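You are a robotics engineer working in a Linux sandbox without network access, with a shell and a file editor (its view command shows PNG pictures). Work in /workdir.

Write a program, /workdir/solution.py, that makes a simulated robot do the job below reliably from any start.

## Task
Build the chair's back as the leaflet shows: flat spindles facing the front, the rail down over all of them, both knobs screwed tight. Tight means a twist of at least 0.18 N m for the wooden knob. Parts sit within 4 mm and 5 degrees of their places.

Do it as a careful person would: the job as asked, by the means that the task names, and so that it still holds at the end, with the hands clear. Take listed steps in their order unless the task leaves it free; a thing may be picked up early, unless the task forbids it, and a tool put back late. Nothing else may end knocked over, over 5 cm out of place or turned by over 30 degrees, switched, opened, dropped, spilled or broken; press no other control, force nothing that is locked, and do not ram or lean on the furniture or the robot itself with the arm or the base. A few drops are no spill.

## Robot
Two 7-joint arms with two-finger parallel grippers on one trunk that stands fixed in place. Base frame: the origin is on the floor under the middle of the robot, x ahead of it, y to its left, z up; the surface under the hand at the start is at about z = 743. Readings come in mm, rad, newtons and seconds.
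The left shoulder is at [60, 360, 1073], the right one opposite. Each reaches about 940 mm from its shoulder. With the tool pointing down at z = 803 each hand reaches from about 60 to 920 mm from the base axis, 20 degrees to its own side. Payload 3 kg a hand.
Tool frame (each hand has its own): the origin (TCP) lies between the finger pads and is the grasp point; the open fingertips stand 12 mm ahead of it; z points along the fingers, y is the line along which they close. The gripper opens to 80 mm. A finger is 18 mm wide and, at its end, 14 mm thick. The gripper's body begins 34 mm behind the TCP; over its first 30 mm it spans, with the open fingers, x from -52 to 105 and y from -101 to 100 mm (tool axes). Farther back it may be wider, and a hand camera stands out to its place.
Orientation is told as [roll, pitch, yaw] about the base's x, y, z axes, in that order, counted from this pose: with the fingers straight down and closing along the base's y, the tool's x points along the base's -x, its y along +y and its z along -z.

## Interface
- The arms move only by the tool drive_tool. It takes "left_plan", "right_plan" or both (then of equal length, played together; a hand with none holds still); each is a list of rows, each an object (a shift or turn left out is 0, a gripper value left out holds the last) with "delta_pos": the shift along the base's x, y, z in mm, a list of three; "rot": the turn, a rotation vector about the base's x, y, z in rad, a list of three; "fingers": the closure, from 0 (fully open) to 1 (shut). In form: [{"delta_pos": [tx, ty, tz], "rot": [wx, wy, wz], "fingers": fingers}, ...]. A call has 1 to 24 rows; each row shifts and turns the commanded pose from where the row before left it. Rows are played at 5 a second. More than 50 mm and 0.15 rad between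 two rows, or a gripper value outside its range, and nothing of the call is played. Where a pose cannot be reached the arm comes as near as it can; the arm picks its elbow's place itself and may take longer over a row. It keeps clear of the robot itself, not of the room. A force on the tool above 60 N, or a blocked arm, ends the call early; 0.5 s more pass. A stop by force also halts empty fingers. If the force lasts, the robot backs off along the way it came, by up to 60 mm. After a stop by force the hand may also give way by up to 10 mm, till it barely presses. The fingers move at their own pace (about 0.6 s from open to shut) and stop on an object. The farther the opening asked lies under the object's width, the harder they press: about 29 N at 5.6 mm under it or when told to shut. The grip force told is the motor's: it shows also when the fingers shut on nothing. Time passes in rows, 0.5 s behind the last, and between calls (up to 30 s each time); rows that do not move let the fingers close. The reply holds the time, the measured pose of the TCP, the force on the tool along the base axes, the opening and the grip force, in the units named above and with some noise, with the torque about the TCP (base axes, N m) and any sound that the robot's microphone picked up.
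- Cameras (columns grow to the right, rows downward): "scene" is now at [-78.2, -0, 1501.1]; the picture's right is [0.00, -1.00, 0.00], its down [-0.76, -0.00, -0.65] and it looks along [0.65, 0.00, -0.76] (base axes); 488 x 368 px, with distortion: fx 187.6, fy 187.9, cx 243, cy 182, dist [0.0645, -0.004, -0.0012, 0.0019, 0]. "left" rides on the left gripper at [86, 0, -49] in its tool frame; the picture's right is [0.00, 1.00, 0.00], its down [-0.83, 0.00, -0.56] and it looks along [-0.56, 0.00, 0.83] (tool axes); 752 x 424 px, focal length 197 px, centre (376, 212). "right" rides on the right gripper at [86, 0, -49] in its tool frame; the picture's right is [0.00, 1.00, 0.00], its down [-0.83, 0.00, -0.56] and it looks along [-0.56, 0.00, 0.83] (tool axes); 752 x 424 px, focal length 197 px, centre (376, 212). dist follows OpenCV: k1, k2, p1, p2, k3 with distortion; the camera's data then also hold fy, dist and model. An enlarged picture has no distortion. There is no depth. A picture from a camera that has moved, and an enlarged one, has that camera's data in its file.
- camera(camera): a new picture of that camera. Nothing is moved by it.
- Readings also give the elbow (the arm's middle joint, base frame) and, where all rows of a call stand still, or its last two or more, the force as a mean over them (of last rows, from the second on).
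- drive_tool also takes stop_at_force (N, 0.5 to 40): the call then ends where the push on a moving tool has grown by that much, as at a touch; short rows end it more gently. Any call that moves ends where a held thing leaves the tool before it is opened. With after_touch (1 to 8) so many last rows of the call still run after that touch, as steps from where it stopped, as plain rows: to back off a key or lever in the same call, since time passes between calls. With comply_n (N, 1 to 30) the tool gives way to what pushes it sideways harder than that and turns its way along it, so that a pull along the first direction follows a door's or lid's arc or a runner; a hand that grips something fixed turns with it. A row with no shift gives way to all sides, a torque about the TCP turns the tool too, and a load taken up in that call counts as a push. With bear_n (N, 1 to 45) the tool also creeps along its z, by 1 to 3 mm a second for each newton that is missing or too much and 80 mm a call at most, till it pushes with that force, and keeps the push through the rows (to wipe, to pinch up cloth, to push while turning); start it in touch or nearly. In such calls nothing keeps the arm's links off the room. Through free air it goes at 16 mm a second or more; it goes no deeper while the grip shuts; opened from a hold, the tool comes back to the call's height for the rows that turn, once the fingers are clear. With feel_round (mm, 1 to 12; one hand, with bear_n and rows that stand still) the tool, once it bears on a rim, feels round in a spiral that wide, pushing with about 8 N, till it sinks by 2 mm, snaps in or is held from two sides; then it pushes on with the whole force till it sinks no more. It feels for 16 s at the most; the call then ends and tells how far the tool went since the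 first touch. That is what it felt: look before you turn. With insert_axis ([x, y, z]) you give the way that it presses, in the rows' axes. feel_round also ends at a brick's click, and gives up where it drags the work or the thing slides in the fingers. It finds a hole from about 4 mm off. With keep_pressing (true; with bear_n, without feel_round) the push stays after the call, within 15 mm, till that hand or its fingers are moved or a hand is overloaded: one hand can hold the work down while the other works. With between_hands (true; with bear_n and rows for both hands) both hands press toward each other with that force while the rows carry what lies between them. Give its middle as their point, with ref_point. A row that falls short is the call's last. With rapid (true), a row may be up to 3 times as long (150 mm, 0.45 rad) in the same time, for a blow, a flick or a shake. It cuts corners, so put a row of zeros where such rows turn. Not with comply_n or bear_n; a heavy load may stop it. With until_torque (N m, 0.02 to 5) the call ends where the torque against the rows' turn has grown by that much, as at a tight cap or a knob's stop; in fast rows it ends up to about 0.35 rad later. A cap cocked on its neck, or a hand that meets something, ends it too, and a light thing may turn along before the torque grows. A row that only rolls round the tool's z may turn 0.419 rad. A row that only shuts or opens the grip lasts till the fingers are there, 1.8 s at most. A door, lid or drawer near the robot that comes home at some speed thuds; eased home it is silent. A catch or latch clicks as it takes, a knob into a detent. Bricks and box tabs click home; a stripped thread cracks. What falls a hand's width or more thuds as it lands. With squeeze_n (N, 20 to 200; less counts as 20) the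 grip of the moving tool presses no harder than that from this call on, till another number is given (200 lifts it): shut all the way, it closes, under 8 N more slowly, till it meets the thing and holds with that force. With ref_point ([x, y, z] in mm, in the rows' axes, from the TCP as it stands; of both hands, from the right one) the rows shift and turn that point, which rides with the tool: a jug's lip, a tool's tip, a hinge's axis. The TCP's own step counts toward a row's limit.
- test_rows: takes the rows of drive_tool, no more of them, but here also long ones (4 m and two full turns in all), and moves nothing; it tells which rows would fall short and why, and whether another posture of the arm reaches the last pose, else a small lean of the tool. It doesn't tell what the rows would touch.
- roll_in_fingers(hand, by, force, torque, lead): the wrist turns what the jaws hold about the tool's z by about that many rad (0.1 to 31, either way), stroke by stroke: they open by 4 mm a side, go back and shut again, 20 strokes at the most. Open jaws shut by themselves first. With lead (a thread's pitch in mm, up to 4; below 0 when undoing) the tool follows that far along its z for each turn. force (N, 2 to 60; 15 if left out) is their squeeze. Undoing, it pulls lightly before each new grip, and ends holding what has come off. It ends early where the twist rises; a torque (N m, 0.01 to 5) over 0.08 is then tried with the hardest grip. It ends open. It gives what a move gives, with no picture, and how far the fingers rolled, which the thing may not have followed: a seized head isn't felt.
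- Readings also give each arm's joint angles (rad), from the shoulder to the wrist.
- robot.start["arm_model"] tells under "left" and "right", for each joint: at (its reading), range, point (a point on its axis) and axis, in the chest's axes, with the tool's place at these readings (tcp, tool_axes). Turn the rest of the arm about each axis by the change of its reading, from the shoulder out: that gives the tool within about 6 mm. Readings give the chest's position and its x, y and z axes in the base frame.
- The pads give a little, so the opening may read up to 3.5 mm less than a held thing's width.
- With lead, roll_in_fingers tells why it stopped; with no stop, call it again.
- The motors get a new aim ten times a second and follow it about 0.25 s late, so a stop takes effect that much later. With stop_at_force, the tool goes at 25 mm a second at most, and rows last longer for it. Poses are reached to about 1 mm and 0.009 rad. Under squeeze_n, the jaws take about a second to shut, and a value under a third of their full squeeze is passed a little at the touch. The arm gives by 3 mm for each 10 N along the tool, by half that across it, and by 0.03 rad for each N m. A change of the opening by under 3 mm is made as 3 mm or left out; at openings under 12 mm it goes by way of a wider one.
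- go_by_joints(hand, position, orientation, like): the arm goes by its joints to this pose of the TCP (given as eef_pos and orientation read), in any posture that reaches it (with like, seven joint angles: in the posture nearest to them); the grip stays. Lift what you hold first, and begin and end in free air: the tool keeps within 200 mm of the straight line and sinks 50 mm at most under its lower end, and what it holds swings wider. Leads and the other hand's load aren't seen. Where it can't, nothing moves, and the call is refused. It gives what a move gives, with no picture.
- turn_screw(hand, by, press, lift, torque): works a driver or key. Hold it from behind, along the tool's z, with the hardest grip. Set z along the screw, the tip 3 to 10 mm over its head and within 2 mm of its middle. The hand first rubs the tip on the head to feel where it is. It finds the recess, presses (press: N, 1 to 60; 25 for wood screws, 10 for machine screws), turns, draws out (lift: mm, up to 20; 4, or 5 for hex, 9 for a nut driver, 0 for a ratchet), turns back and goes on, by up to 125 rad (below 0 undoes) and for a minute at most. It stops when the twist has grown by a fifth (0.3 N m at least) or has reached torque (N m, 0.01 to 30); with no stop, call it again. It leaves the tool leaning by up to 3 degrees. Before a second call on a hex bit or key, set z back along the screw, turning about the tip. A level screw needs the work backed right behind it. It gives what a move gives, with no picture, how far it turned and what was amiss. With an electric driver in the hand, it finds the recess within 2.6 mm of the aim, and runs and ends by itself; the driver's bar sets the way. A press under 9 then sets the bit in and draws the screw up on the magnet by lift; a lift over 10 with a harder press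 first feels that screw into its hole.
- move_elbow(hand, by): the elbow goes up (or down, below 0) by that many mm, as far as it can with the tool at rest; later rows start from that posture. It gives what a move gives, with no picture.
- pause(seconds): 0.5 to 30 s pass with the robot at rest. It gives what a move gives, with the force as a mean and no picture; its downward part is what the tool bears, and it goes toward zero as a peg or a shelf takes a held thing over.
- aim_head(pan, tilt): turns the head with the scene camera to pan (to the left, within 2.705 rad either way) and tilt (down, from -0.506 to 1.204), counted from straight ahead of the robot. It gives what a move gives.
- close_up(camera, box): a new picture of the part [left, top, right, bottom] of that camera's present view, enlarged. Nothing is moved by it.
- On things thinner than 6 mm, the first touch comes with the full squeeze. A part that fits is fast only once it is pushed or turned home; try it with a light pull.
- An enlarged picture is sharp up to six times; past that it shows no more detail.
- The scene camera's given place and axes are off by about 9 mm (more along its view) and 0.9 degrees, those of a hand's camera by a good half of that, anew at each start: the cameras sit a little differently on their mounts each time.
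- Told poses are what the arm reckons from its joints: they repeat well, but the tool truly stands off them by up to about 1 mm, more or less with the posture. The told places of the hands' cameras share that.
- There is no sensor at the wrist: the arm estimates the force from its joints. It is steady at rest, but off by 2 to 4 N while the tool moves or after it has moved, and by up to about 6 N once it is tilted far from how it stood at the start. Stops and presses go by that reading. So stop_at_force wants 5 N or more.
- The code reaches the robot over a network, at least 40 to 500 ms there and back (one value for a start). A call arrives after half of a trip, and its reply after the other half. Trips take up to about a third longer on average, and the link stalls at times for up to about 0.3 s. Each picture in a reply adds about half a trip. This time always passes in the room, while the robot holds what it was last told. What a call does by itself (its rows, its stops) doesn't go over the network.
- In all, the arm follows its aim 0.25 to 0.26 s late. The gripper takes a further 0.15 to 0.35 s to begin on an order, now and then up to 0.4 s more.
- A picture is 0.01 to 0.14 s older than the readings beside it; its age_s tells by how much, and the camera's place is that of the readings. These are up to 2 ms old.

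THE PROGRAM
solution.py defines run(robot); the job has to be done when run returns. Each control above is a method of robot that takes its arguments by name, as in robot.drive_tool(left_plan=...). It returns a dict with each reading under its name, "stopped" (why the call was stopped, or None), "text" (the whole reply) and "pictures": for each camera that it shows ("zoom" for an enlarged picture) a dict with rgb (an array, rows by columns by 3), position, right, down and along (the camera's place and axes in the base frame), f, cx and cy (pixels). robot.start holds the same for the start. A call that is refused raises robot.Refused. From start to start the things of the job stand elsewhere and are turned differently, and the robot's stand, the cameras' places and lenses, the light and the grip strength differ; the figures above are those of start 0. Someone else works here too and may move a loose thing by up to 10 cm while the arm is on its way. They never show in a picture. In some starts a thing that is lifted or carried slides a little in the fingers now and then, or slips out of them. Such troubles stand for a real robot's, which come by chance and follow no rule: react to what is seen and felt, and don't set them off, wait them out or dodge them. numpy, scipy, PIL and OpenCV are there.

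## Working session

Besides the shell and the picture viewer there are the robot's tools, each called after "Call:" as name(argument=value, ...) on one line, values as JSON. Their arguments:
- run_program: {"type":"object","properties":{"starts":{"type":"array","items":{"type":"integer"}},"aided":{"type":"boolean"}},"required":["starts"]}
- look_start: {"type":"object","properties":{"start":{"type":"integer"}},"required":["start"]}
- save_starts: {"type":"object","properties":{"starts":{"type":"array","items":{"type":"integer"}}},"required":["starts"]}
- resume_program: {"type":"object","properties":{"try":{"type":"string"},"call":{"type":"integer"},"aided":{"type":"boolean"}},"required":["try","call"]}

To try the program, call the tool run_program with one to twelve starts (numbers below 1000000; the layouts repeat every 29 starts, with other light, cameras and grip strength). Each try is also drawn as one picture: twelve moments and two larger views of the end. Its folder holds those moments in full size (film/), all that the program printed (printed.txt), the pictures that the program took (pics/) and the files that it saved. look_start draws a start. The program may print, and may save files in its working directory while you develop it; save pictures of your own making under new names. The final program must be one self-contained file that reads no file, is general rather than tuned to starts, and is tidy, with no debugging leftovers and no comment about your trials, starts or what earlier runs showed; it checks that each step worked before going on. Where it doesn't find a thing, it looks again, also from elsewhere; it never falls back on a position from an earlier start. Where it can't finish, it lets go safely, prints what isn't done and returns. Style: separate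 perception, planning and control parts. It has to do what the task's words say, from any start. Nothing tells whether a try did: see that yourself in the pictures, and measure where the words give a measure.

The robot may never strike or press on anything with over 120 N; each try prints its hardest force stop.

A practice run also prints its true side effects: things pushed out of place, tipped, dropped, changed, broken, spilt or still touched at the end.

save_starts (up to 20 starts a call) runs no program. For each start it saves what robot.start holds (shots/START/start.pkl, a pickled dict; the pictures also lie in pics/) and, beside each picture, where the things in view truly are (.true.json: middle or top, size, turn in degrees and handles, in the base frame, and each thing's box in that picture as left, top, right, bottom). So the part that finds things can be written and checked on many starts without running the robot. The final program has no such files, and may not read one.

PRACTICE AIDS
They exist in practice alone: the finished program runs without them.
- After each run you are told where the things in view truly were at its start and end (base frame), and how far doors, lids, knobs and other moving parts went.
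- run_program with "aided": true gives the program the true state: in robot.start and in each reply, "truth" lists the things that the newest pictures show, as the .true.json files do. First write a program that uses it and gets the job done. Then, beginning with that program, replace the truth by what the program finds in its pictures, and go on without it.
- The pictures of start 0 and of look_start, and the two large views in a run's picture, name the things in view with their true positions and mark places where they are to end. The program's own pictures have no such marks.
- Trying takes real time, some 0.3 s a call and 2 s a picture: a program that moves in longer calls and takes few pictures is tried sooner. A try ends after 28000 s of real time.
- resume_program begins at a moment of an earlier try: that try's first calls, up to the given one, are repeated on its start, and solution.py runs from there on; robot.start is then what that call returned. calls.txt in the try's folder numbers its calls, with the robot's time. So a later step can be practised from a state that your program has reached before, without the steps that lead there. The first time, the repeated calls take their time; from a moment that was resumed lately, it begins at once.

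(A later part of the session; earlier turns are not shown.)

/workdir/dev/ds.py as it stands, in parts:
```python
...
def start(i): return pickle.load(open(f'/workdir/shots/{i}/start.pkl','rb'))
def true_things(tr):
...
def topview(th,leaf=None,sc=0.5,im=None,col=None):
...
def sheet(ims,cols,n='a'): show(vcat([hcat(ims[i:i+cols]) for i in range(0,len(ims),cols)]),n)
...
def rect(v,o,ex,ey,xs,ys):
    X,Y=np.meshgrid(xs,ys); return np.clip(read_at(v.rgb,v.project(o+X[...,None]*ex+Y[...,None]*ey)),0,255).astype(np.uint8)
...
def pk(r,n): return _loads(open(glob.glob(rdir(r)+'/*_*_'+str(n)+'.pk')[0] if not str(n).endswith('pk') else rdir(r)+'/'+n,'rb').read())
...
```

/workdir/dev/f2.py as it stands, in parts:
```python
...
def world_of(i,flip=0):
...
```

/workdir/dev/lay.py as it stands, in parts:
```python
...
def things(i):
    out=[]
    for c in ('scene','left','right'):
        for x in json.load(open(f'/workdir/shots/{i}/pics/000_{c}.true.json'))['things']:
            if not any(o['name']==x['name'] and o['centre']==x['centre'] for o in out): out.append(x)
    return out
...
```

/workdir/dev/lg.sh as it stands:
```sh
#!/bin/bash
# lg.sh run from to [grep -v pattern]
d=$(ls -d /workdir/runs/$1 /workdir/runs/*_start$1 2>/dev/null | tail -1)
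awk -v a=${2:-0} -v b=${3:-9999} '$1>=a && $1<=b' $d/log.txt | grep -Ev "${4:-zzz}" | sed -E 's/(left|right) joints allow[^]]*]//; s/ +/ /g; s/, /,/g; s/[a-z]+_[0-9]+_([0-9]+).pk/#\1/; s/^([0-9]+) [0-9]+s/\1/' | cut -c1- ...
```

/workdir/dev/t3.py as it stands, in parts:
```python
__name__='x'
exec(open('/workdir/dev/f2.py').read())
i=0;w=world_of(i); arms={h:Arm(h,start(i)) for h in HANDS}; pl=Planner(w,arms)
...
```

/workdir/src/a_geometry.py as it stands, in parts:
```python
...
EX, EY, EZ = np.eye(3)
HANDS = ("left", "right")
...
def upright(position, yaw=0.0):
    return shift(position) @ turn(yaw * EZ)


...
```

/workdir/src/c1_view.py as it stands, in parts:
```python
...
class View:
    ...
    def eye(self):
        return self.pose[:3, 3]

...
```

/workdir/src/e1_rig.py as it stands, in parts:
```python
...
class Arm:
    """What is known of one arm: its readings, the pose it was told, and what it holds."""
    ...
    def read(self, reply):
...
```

```bash
cd /workdir && ls runs | tail -30; ls runs/015_start5 | grep -v '\.pk$' | head; cat dev/pk.py; cat dev/lay.py; cat > dev/tv.py <<'E'
__name__='x'
exec(open('/workdir/dev/f2.py').read())
ims=[]
for i in map(int,sys.argv[1:]):
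    w=world_of(i); th,leaf=true_things(things(i)); im=topview(w.things,leaf,0.27); cv2.putText(im,str(i),(5,20),0,.7,(0,0,0),2); ims.append(im[30:-15])
sheet(ims,5)
E
python3 dev/tv.py $(seq 0 28)
```

```text
003_start0
004_start0
005_start0
006_start0
007_start0
008_start0
010_start24
010_start9
011_start15
011_start30
011_start31
011_start36
011_start41
011_start45
011_start48
011_start52
011_start62
011_start64
011_start80
011_start97
012_start0
012_start3
013_start3
014_start3
015_start0
015_start1
015_start5
015_start9
calls.txt
film
film.png
log.txt
pics
printed.txt
solution.py
import pickle,io,time,sys,base64,zlib,traceback
class _P(pickle.Pickler):
    def persistent_id(s,o):
        if isinstance(o,type) and globals().get(o.__name__) is o and o.__module__==Thing.__module__: return o.__name__
        if isinstance(o,View): return ('view',o.camera,o.told,o.pose,o.focal,o.centre,cv2.imencode('.jpg',np.clip(o.rgb,0,255).astype(np.uint8),[1,97,cv2.IMWRITE_JPEG_SAMPLING_FACTOR,cv2.IMWRITE_JPEG_SAMPLING_FACTOR_444])[1].tobytes(),o.blinds)
class _U(pickle.Unpickler):
    def persistent_load(s,p):
        if isinstance(p,str): return globals()[p]
        v=View(p[1],p[2],p[4],p[5],cv2.imdecode(np.frombuffer(p[6],np.uint8),1),blinds=p[7]); v.pose=p[3]; return v
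def _dumps(o):
    b=io.BytesIO(); _P(b).dump(o); return b.getvalue()
def _loads(b): return _U(io.BytesIO(b)).load()
def _pp(T): return str(np.r_[T[:3,3],np.degrees(yaw_and_lean(T)[0]),np.degrees(tilt_of(T))].round(1).tolist())
def _tp(T): y,l=yaw_and_lean(T@FINGERS_DOWN); return str(np.r_[T[:3,3],np.degrees([y,l[0],l[1]])].round().astype(int).tolist())
def _dd(A,B): D=inverse(A)@B; return str(np.r_[D[:3,3],np.degrees(rotvec_of(D))].round(1).tolist())
import json
def things(i):
    out=[]
    for c in ('scene','left','right'):
        for x in json.load(open(f'/workdir/shots/{i}/pics/000_{c}.true.json'))['things']:
            if not any(o['name']==x['name'] and o['centre']==x['centre'] for o in out): out.append(x)
    return out
if __name__=='__main__':
  for i in range(29):
    t=things(i)
    d={}
    for x in t: d.setdefault(x['name'],[]).append(x)
    f=lambda x:"(%d,%d,%d)"%(x['centre'][0],x['centre'][1],x['yaw'])
    print(i,'z',d['chair seat'][0]['foot_top_z'][0],'seat',f(d['chair seat'][0]),'rail',*[f(x) for x in d.get('top rail',[])],'kn',*[f(x) for x in d.get('wooden knob',[])],'blk',*[f(x) for x in d.get('spindle block',[])],'leaf',*[f(x) for x in d.get('leaflet',[])],len(d['round spindle']),len(d['flat spindle']),'lying',[(x['name'][0],f(x)) for x in t if 'spindle' in x['name'] and x['tilt']>20], [x['yaw'] for x in d['flat spindle'] if x['tilt']<20])
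  sz={}
  for i in range(29):
    for x in things(i): sz.setdefault(x['name'],{}).setdefault((tuple(x['size']),x['tilt']),set()).add(i)
  for k,v in sz.items(): print(k,{a:len(b) for a,b in v.items()})
```

View /workdir/view/a.png

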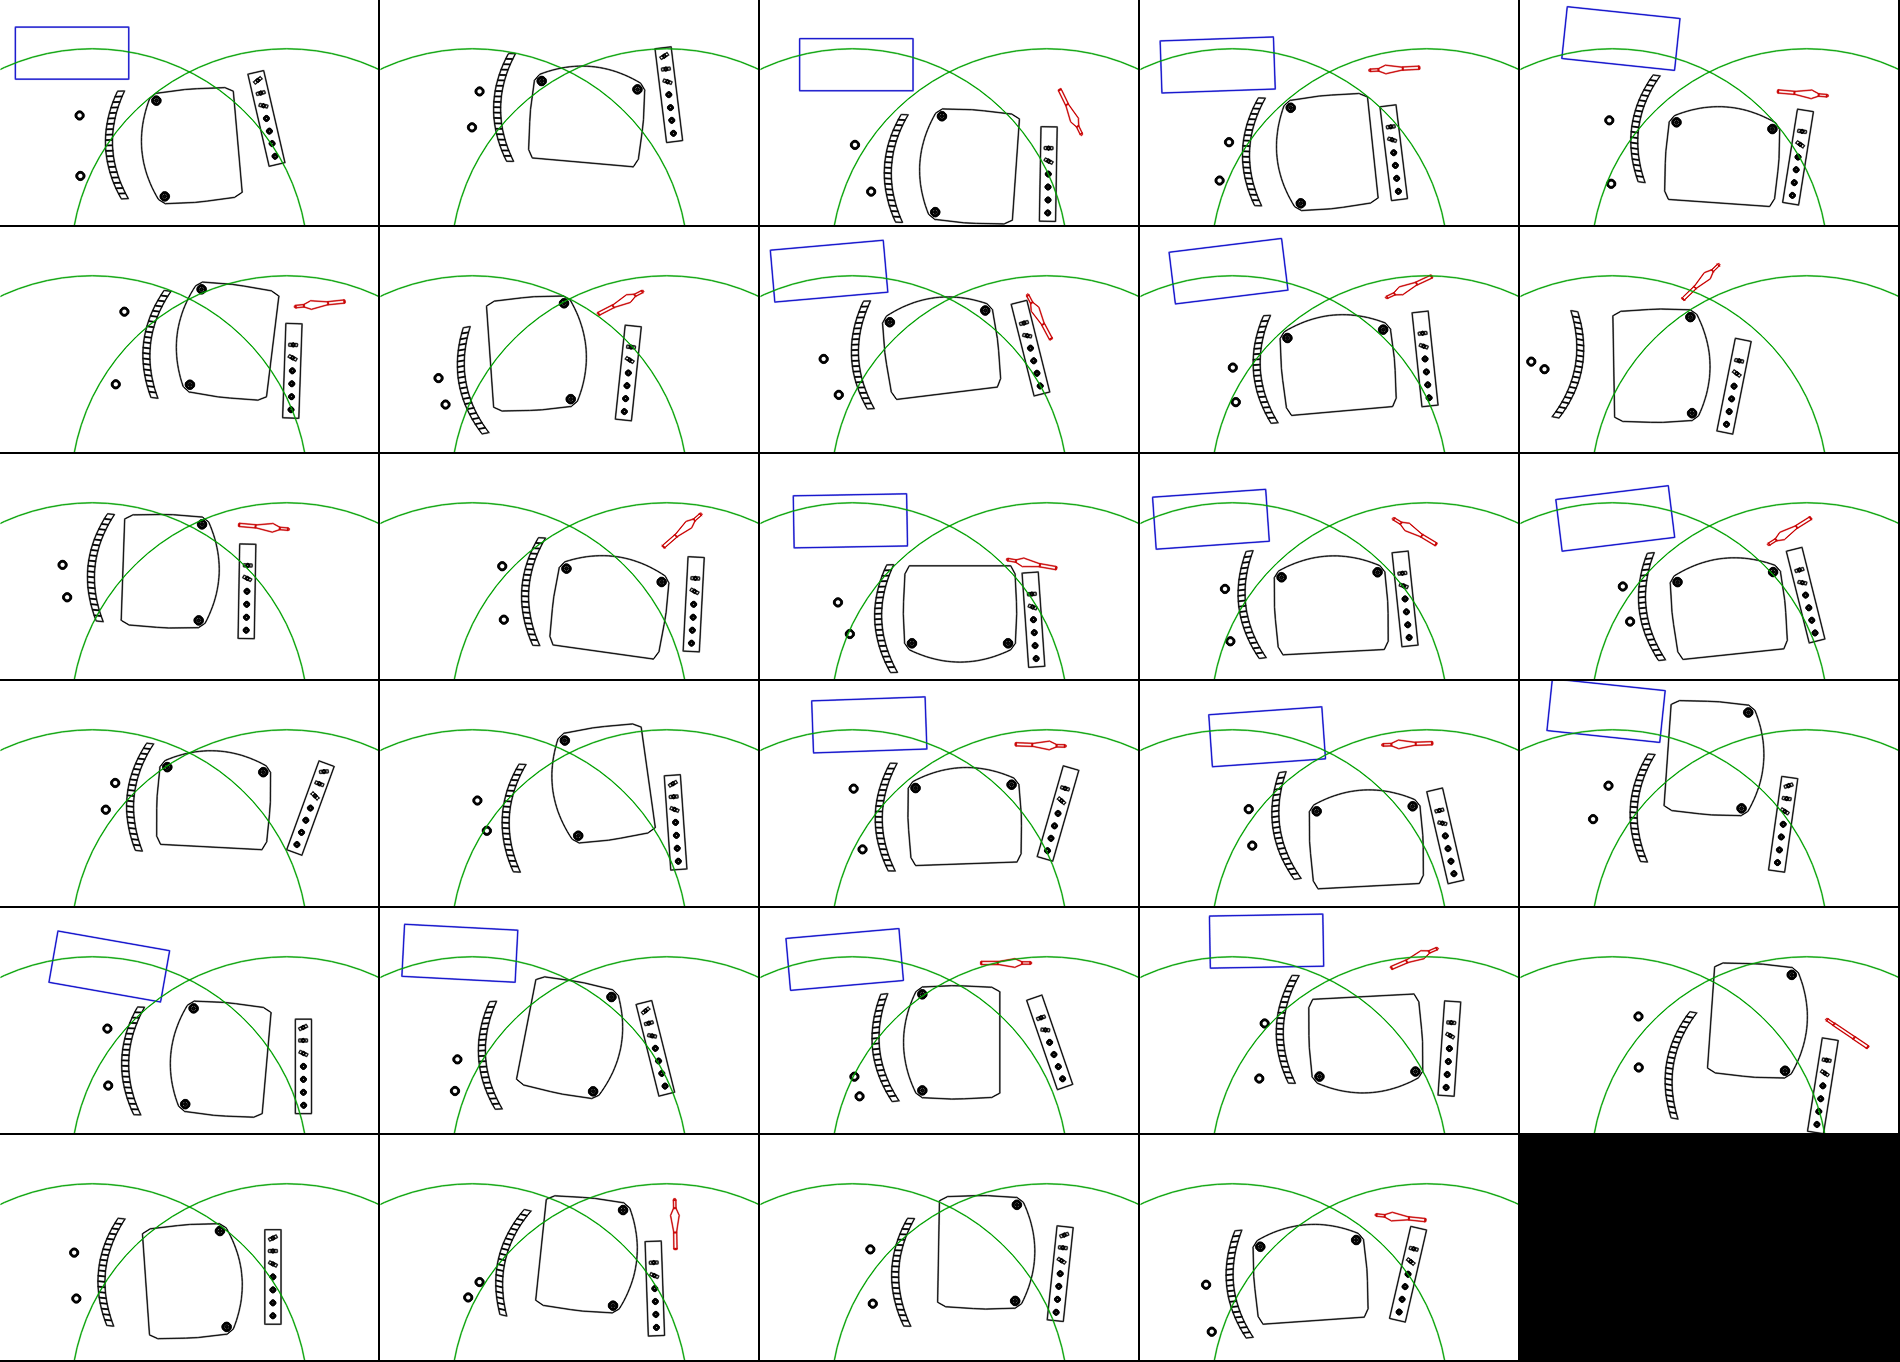

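```bash
cd /workdir && python3 - <<'E'
exec(open('dev/ds.py').read())
for h in HANDS:
    a=Arm(h,start(0)); k=a.kinematics; print(h,k.low,k.high,k.axes[6],k.axes[0])
E
grep -E 'SCREW|twist' runs/015_start5/log.txt | sed -E 's/^[0-9]+ [0-9]+s +//; s/twist //; s/ z[0-9.]+//' | tr '\n' ' '; echo; grep -E 'SCREW|twist' runs/015_start1/log.txt | sed -E 's/^[0-9]+ [0-9]+s +//; s/twist //; s/ z[0-9.]+//' | tr '\n' ' '; echo; grep -c . runs/015_start5/calls.txt; grep -c close_up runs/015_start5/calls.txt; tail -1 runs/015_start5/log.txt; grep elbow runs/015_start*/log.txt | cut -c1-150 | head -20; cat dev/test_knob.py
```

```text
left [-2.86 -1.73 -2.86  0.1  -2.86 -0.58 -3.65] [2.86 1.73 2.86 3.04 2.86 3.12 2.08] [-0. -0.  1.] [ 0.  0. -1.]
right [-2.86 -1.73 -2.86  0.1  -2.86 -0.58 -3.65] [2.86 1.73 2.86 3.04 2.86 3.12 2.08] [-0. -0. -1.] [0. 0. 1.]
SCREW right [457, -1, 991, 82, 0, 0] 1.9 0.02 0.04 0.02 0.02 -0.04 0.04 0.06 -0.06 0.00 0.36 0.63 SCREW right [812, -46, 991, 23, 0, -17] 0.8 0.03 -0.02 0.01 0.02 -0.13 0.03 -0.08 0.08 0.01 0.06 0.02 0.06 0.00 0.04 -0.07 0.09 0.07 -0.02 -0.02 0.11 -0.02 0.07 0.02 0.38 0.44 0.45 
SCREW left [742, 103, 988, 19, 0, 0] 1.9 -0.17 -0.15 0.02 0.00 0.00 -0.12 -0.25 0.03 -0.02 0.44 0.78 SCREW left [744, 93, 982, 19, 0, 0] 1.9 -0.06 SCREW right [697, 70, 983, 74, 0, 0] 1.9 0.03 SCREW right [717, 20, 982, 70, 0, 0] 1.9 1.16 SCREW right [742, -11, 984, 67, 0, 0] 1.9 0.20 
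413
132
413 709s END sel bll flf flf rof rof rof rof knt raf flf knt real 1475 cpu 70
runs/015_start1/log.txt:274 394s    elbow left [1.39, 0.5, -2.39, 2.0, 0.66, 1.75, -2.18] [133.1, 270.9, 1379.1]
runs/015_start1/log.txt:285 401s    elbow left [1.53, 1.29, -2.39, 2.03, 0.86, 2.11, -0.84] [129.0, 76.0, 1218.0]
runs/015_start1/log.txt:295 416s    elbow left [1.06, 1.42, -1.77, 1.14, 1.51, 1.82, 0.2] [281.1, 128.0, 1138.0]
runs/015_start1/log.txt:307 442s    elbow left [0.95, 0.8, -2.21, 1.96, 0.9, 2.0, -2.37] [226.0, 242.1, 1327.9]
runs/015_start1/log.txt:318 449s    elbow left [1.39, 1.41, -2.43, 2.02, 0.94, 2.22, -0.92] [166.1, 72.0, 1183.9]
runs/015_start1/log.txt:327 462s    elbow left [1.18, 0.63, -2.28, 1.99, 0.77, 1.85, -2.25] [171.1, 252.0, 1361.0]
runs/015_start1/log.txt:351 498s    elbow left [1.4, 1.41, -2.43, 2.02, 0.94, 2.22, -0.92] [165.2, 71.9, 1185.2]
runs/015_start1/log.txt:360 511s    elbow left [1.2, 0.62, -2.29, 1.99, 0.76, 1.84, -2.24] [168.0, 253.0, 1361.8]
runs/015_start1/log.txt:384 549s    elbow left [1.4, 1.4, -2.43, 2.02, 0.94, 2.21, -0.91] [163.0, 72.1, 1187.1]
runs/015_start1/log.txt:393 561s    elbow left [1.2, 0.61, -2.29, 1.99, 0.76, 1.84, -2.24] [167.1, 254.8, 1363.0]
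runs/015_start5/log.txt:119 161s    elbow right [-0.26, 0.37, 1.02, 2.06, -0.4, 0.91, 0.3] [229.0, -333.0, 1350.9]
runs/015_start5/log.txt:176 229s    elbow right [-2.46, 0.9, 2.16, 2.05, -0.32, 1.54, -1.24] [-66.0, -551.0, 1306.0]
runs/015_start5/log.txt:213 278s    elbow right [-1.64, 0.0, 2.38, 2.16, 0.0, 0.98, -0.71] [121.0, -304.9, 1389.1]
runs/015_start5/log.txt:264 393s    elbow right [-2.22, 1.18, 2.17, 2.01, -0.57, 1.69, -1.01] [-51.1, -621.0, 1235.0]
runs/015_start9/log.txt:231 420s    elbow left [-0.32, 1.38, 1.1, 1.25, -1.23, 0.59, -3.12] [383.9, 390.8, 1097.1]
def _test(job):
    H=job.hands; arm=job.arms['right']; knob=job.world.every('knob','tight')[0]; R=job.rig.robot
    c=np.array([642.5,142.3,984.0])
    def yaw():
        r=R.close_up(camera='right',box=[300,150,450,280]); k=[t for t in r['truth'] if t['name']=='wooden knob' and t['centre'][2]>900][0]; return k['yaw']
    def snd(): return ' '.join(l for l in _S['r']['text'].split('\n') if 'heard' in l)
    a=1.9
    H.slide(arm,tool_pose(c+45*EZ,a)); H.slide(arm,tool_pose(c,a),stop_at_force=10); print(yaw())
    first=True
    for grip in (42,0):
      for th in (0.2,0.3,0.4,0.55,0.7,1.0):
        out=[]
        for d in (0.04,0.04,0.12,0.12,0.38,0.38):
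            n=min(8,int(1.6/d))
            H.slide(arm,tool_pose(c,a)); 
            if not grip: H.set_fingers(arm,0)
            s=H.play({arm:[tool_pose(c,a-d*k) for k in range(1,n+1)]},until_torque=th,rapid=d>0.15); t1=arm.torque[2]; s1=snd(); an=a-yaw_and_lean(arm.pose@FINGERS_DOWN)[0]
            if s and first and not grip: print(s); first=False
            if not grip: H.set_fingers(arm,42)
            out.append('%s%.2f/%.2f%s'%('S' if s else '-',an,t1-arm.torque[2],s1))
        print(grip,th,*out,yaw())
        if grip and th>0.35: break
```

```bash
cd /workdir && n=$(grep SCREW runs/015_start5/log.txt | tail -1 | cut -d' ' -f1); bash dev/lg.sh 015_start5 $((n-14)) $((n+22))
```

```text
267 locate knob True 0.95/200 [0.2,-0.5,-0.7,0.0,0.0,0.0] #49
269 . stop l[728,239,764,59,0,32] z763.5 o50.8 F[1,-1,2] T-0.28 
270 . l[728,239,764,60,0,32] z763.5 o29.3 F[2,-1,2] T-0.28 
271 PUT left knob fitted 1 [811,-44,990,143,0,32] 990.3
275 stud True 0.48/95 [1.4,-1.3,-0.0,0.0,0.0,-0.0] #50
275 inhand knob True 0.93/157 [1.3,0.3,0.2,0.4,-0.2,0.0] 1 #51
277 . stop l[812,-47,991,143,0,32] z990.6 o29.3 F[2,-1,8] T0.22 
277 lower knob True [0.0,-0.0,0.4,-0.4,0.1,-0.1]
278 . l[812,-47,990,143,0,32] z990.5 o51.3 F[2,-2,1] T0.26 
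281 locate knob True 0.96/198 [-0.3,0.2,0.4,0.0,0.0,-0.0] #52
281 -> fitted [811.9,-45.8,972.2,83.1,0.0]
281 SCREW right [812,-46,991,23,0,-17] 0.8
285 locate knob True 0.84/143 [-1.1,0.7,0.4,0.0,0.0,0.0] #53
286 . stop r[813,-48,993,23,0,-18] z992.6 o41.9 F[0,0,-1] T-0.07 
287 . rapi r[813,-48,993,69,0,-17] z993.1 o41.9 F[0,0,-1] T-0.05 
288 . r[812,-47,992,69,0,-17] z992.3 o29.3 F[-4,1,-1] T0.06 
289 . rapi r[811,-46,992,-22,0,-17] z992.3 o29.1 F[-6,1,1] T-0.01 
290 . r[811,-46,992,-22,0,-17] z992.2 o42.2 F[-1,-1,-2] T-0.04 
290 twist 0.03 z991.1
291 . rapi r[813,-48,992,69,0,-17] z992.1 o42.2 F[0,-2,-1] T-0.03 
292 . r[812,-47,992,69,0,-17] z992.1 o29.1 F[-3,-1,-1] T0.09 
293 . rapi r[812,-46,992,-22,0,-17] z991.7 o29.0 F[-3,0,0] T-0.06 
294 . r[813,-48,991,-22,0,-17] z991.1 o42.0 F[0,-1,-1] T-0.04 
294 twist -0.02 z990.8
295 . rapi r[813,-48,992,69,0,-17] z991.8 o42.0 F[0,1,-1] T0.0 
296 . r[813,-47,992,69,0,-17] z991.8 o29.3 F[-2,2,-2] T0.01 
297 . rapi r[812,-46,991,-22,0,-17] z991.3 o29.3 F[-5,3,-3] T0.03 
298 . r[812,-46,991,-22,0,-17] z991.3 o42.4 F[-1,0,-3] T0.02 
298 twist 0.01 z990.6
299 . rapi r[813,-48,992,69,0,-17] z991.9 o42.4 F[-1,1,-1] T-0.03 
300 . r[813,-48,992,69,0,-17] z991.7 o29.3 F[-3,2,-1] T0.03 
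301 . rapi r[812,-46,992,-22,0,-17] z991.5 o29.3 F[-6,3,-2] T0.05 
302 . r[812,-46,992,-22,0,-17] z991.5 o42.4 F[-1,0,-3] T0.03 
302 twist 0.02 z990.3
303 . rapi r[813,-48,992,69,0,-18] z991.5 o42.4 F[-2,0,1] T-0.15 
```

```bash
cd /workdir && cat > dev/g1.py <<'E'
exec(open('/workdir/dev/ds.py').read())
ims=[]
for r,n,sp in (('015_start0',35,None),('012_start0',75,upright((486,164.2,778),np.radians(3.4)))):
    _,vs,w=pk(r,n); S=w.seat.pose if sp is None else sp
    print(len(vs),[(v.camera,round(v.focal),v.eye.round().tolist()) for v in vs])
    for v in vs[:5]:
        ims.append(rect(v,S[:3,3]+5*EZ,-S[:3,1],-S[:3,0],np.arange(-120,480,1.6),np.arange(-280,280,1.6)))
sheet(ims,5)
E
python3 dev/g1.py
```

```text
5 [('scene', 484, [-79.0, -3.0, 1482.0]), ('left', 530, [370.0, 687.0, 1240.0]), ('right', 530, [381.0, -687.0, 1240.0]), ('left', 530, [352.0, 315.0, 1299.0]), ('right', 530, [356.0, -326.0, 1296.0])]
5 [('scene', 484, [-79.0, -3.0, 1482.0]), ('left', 530, [351.0, 317.0, 1299.0]), ('right', 530, [356.0, -325.0, 1297.0]), ('left', 530, [372.0, 685.0, 1220.0]), ('right', 530, [384.0, -683.0, 1219.0])]
```

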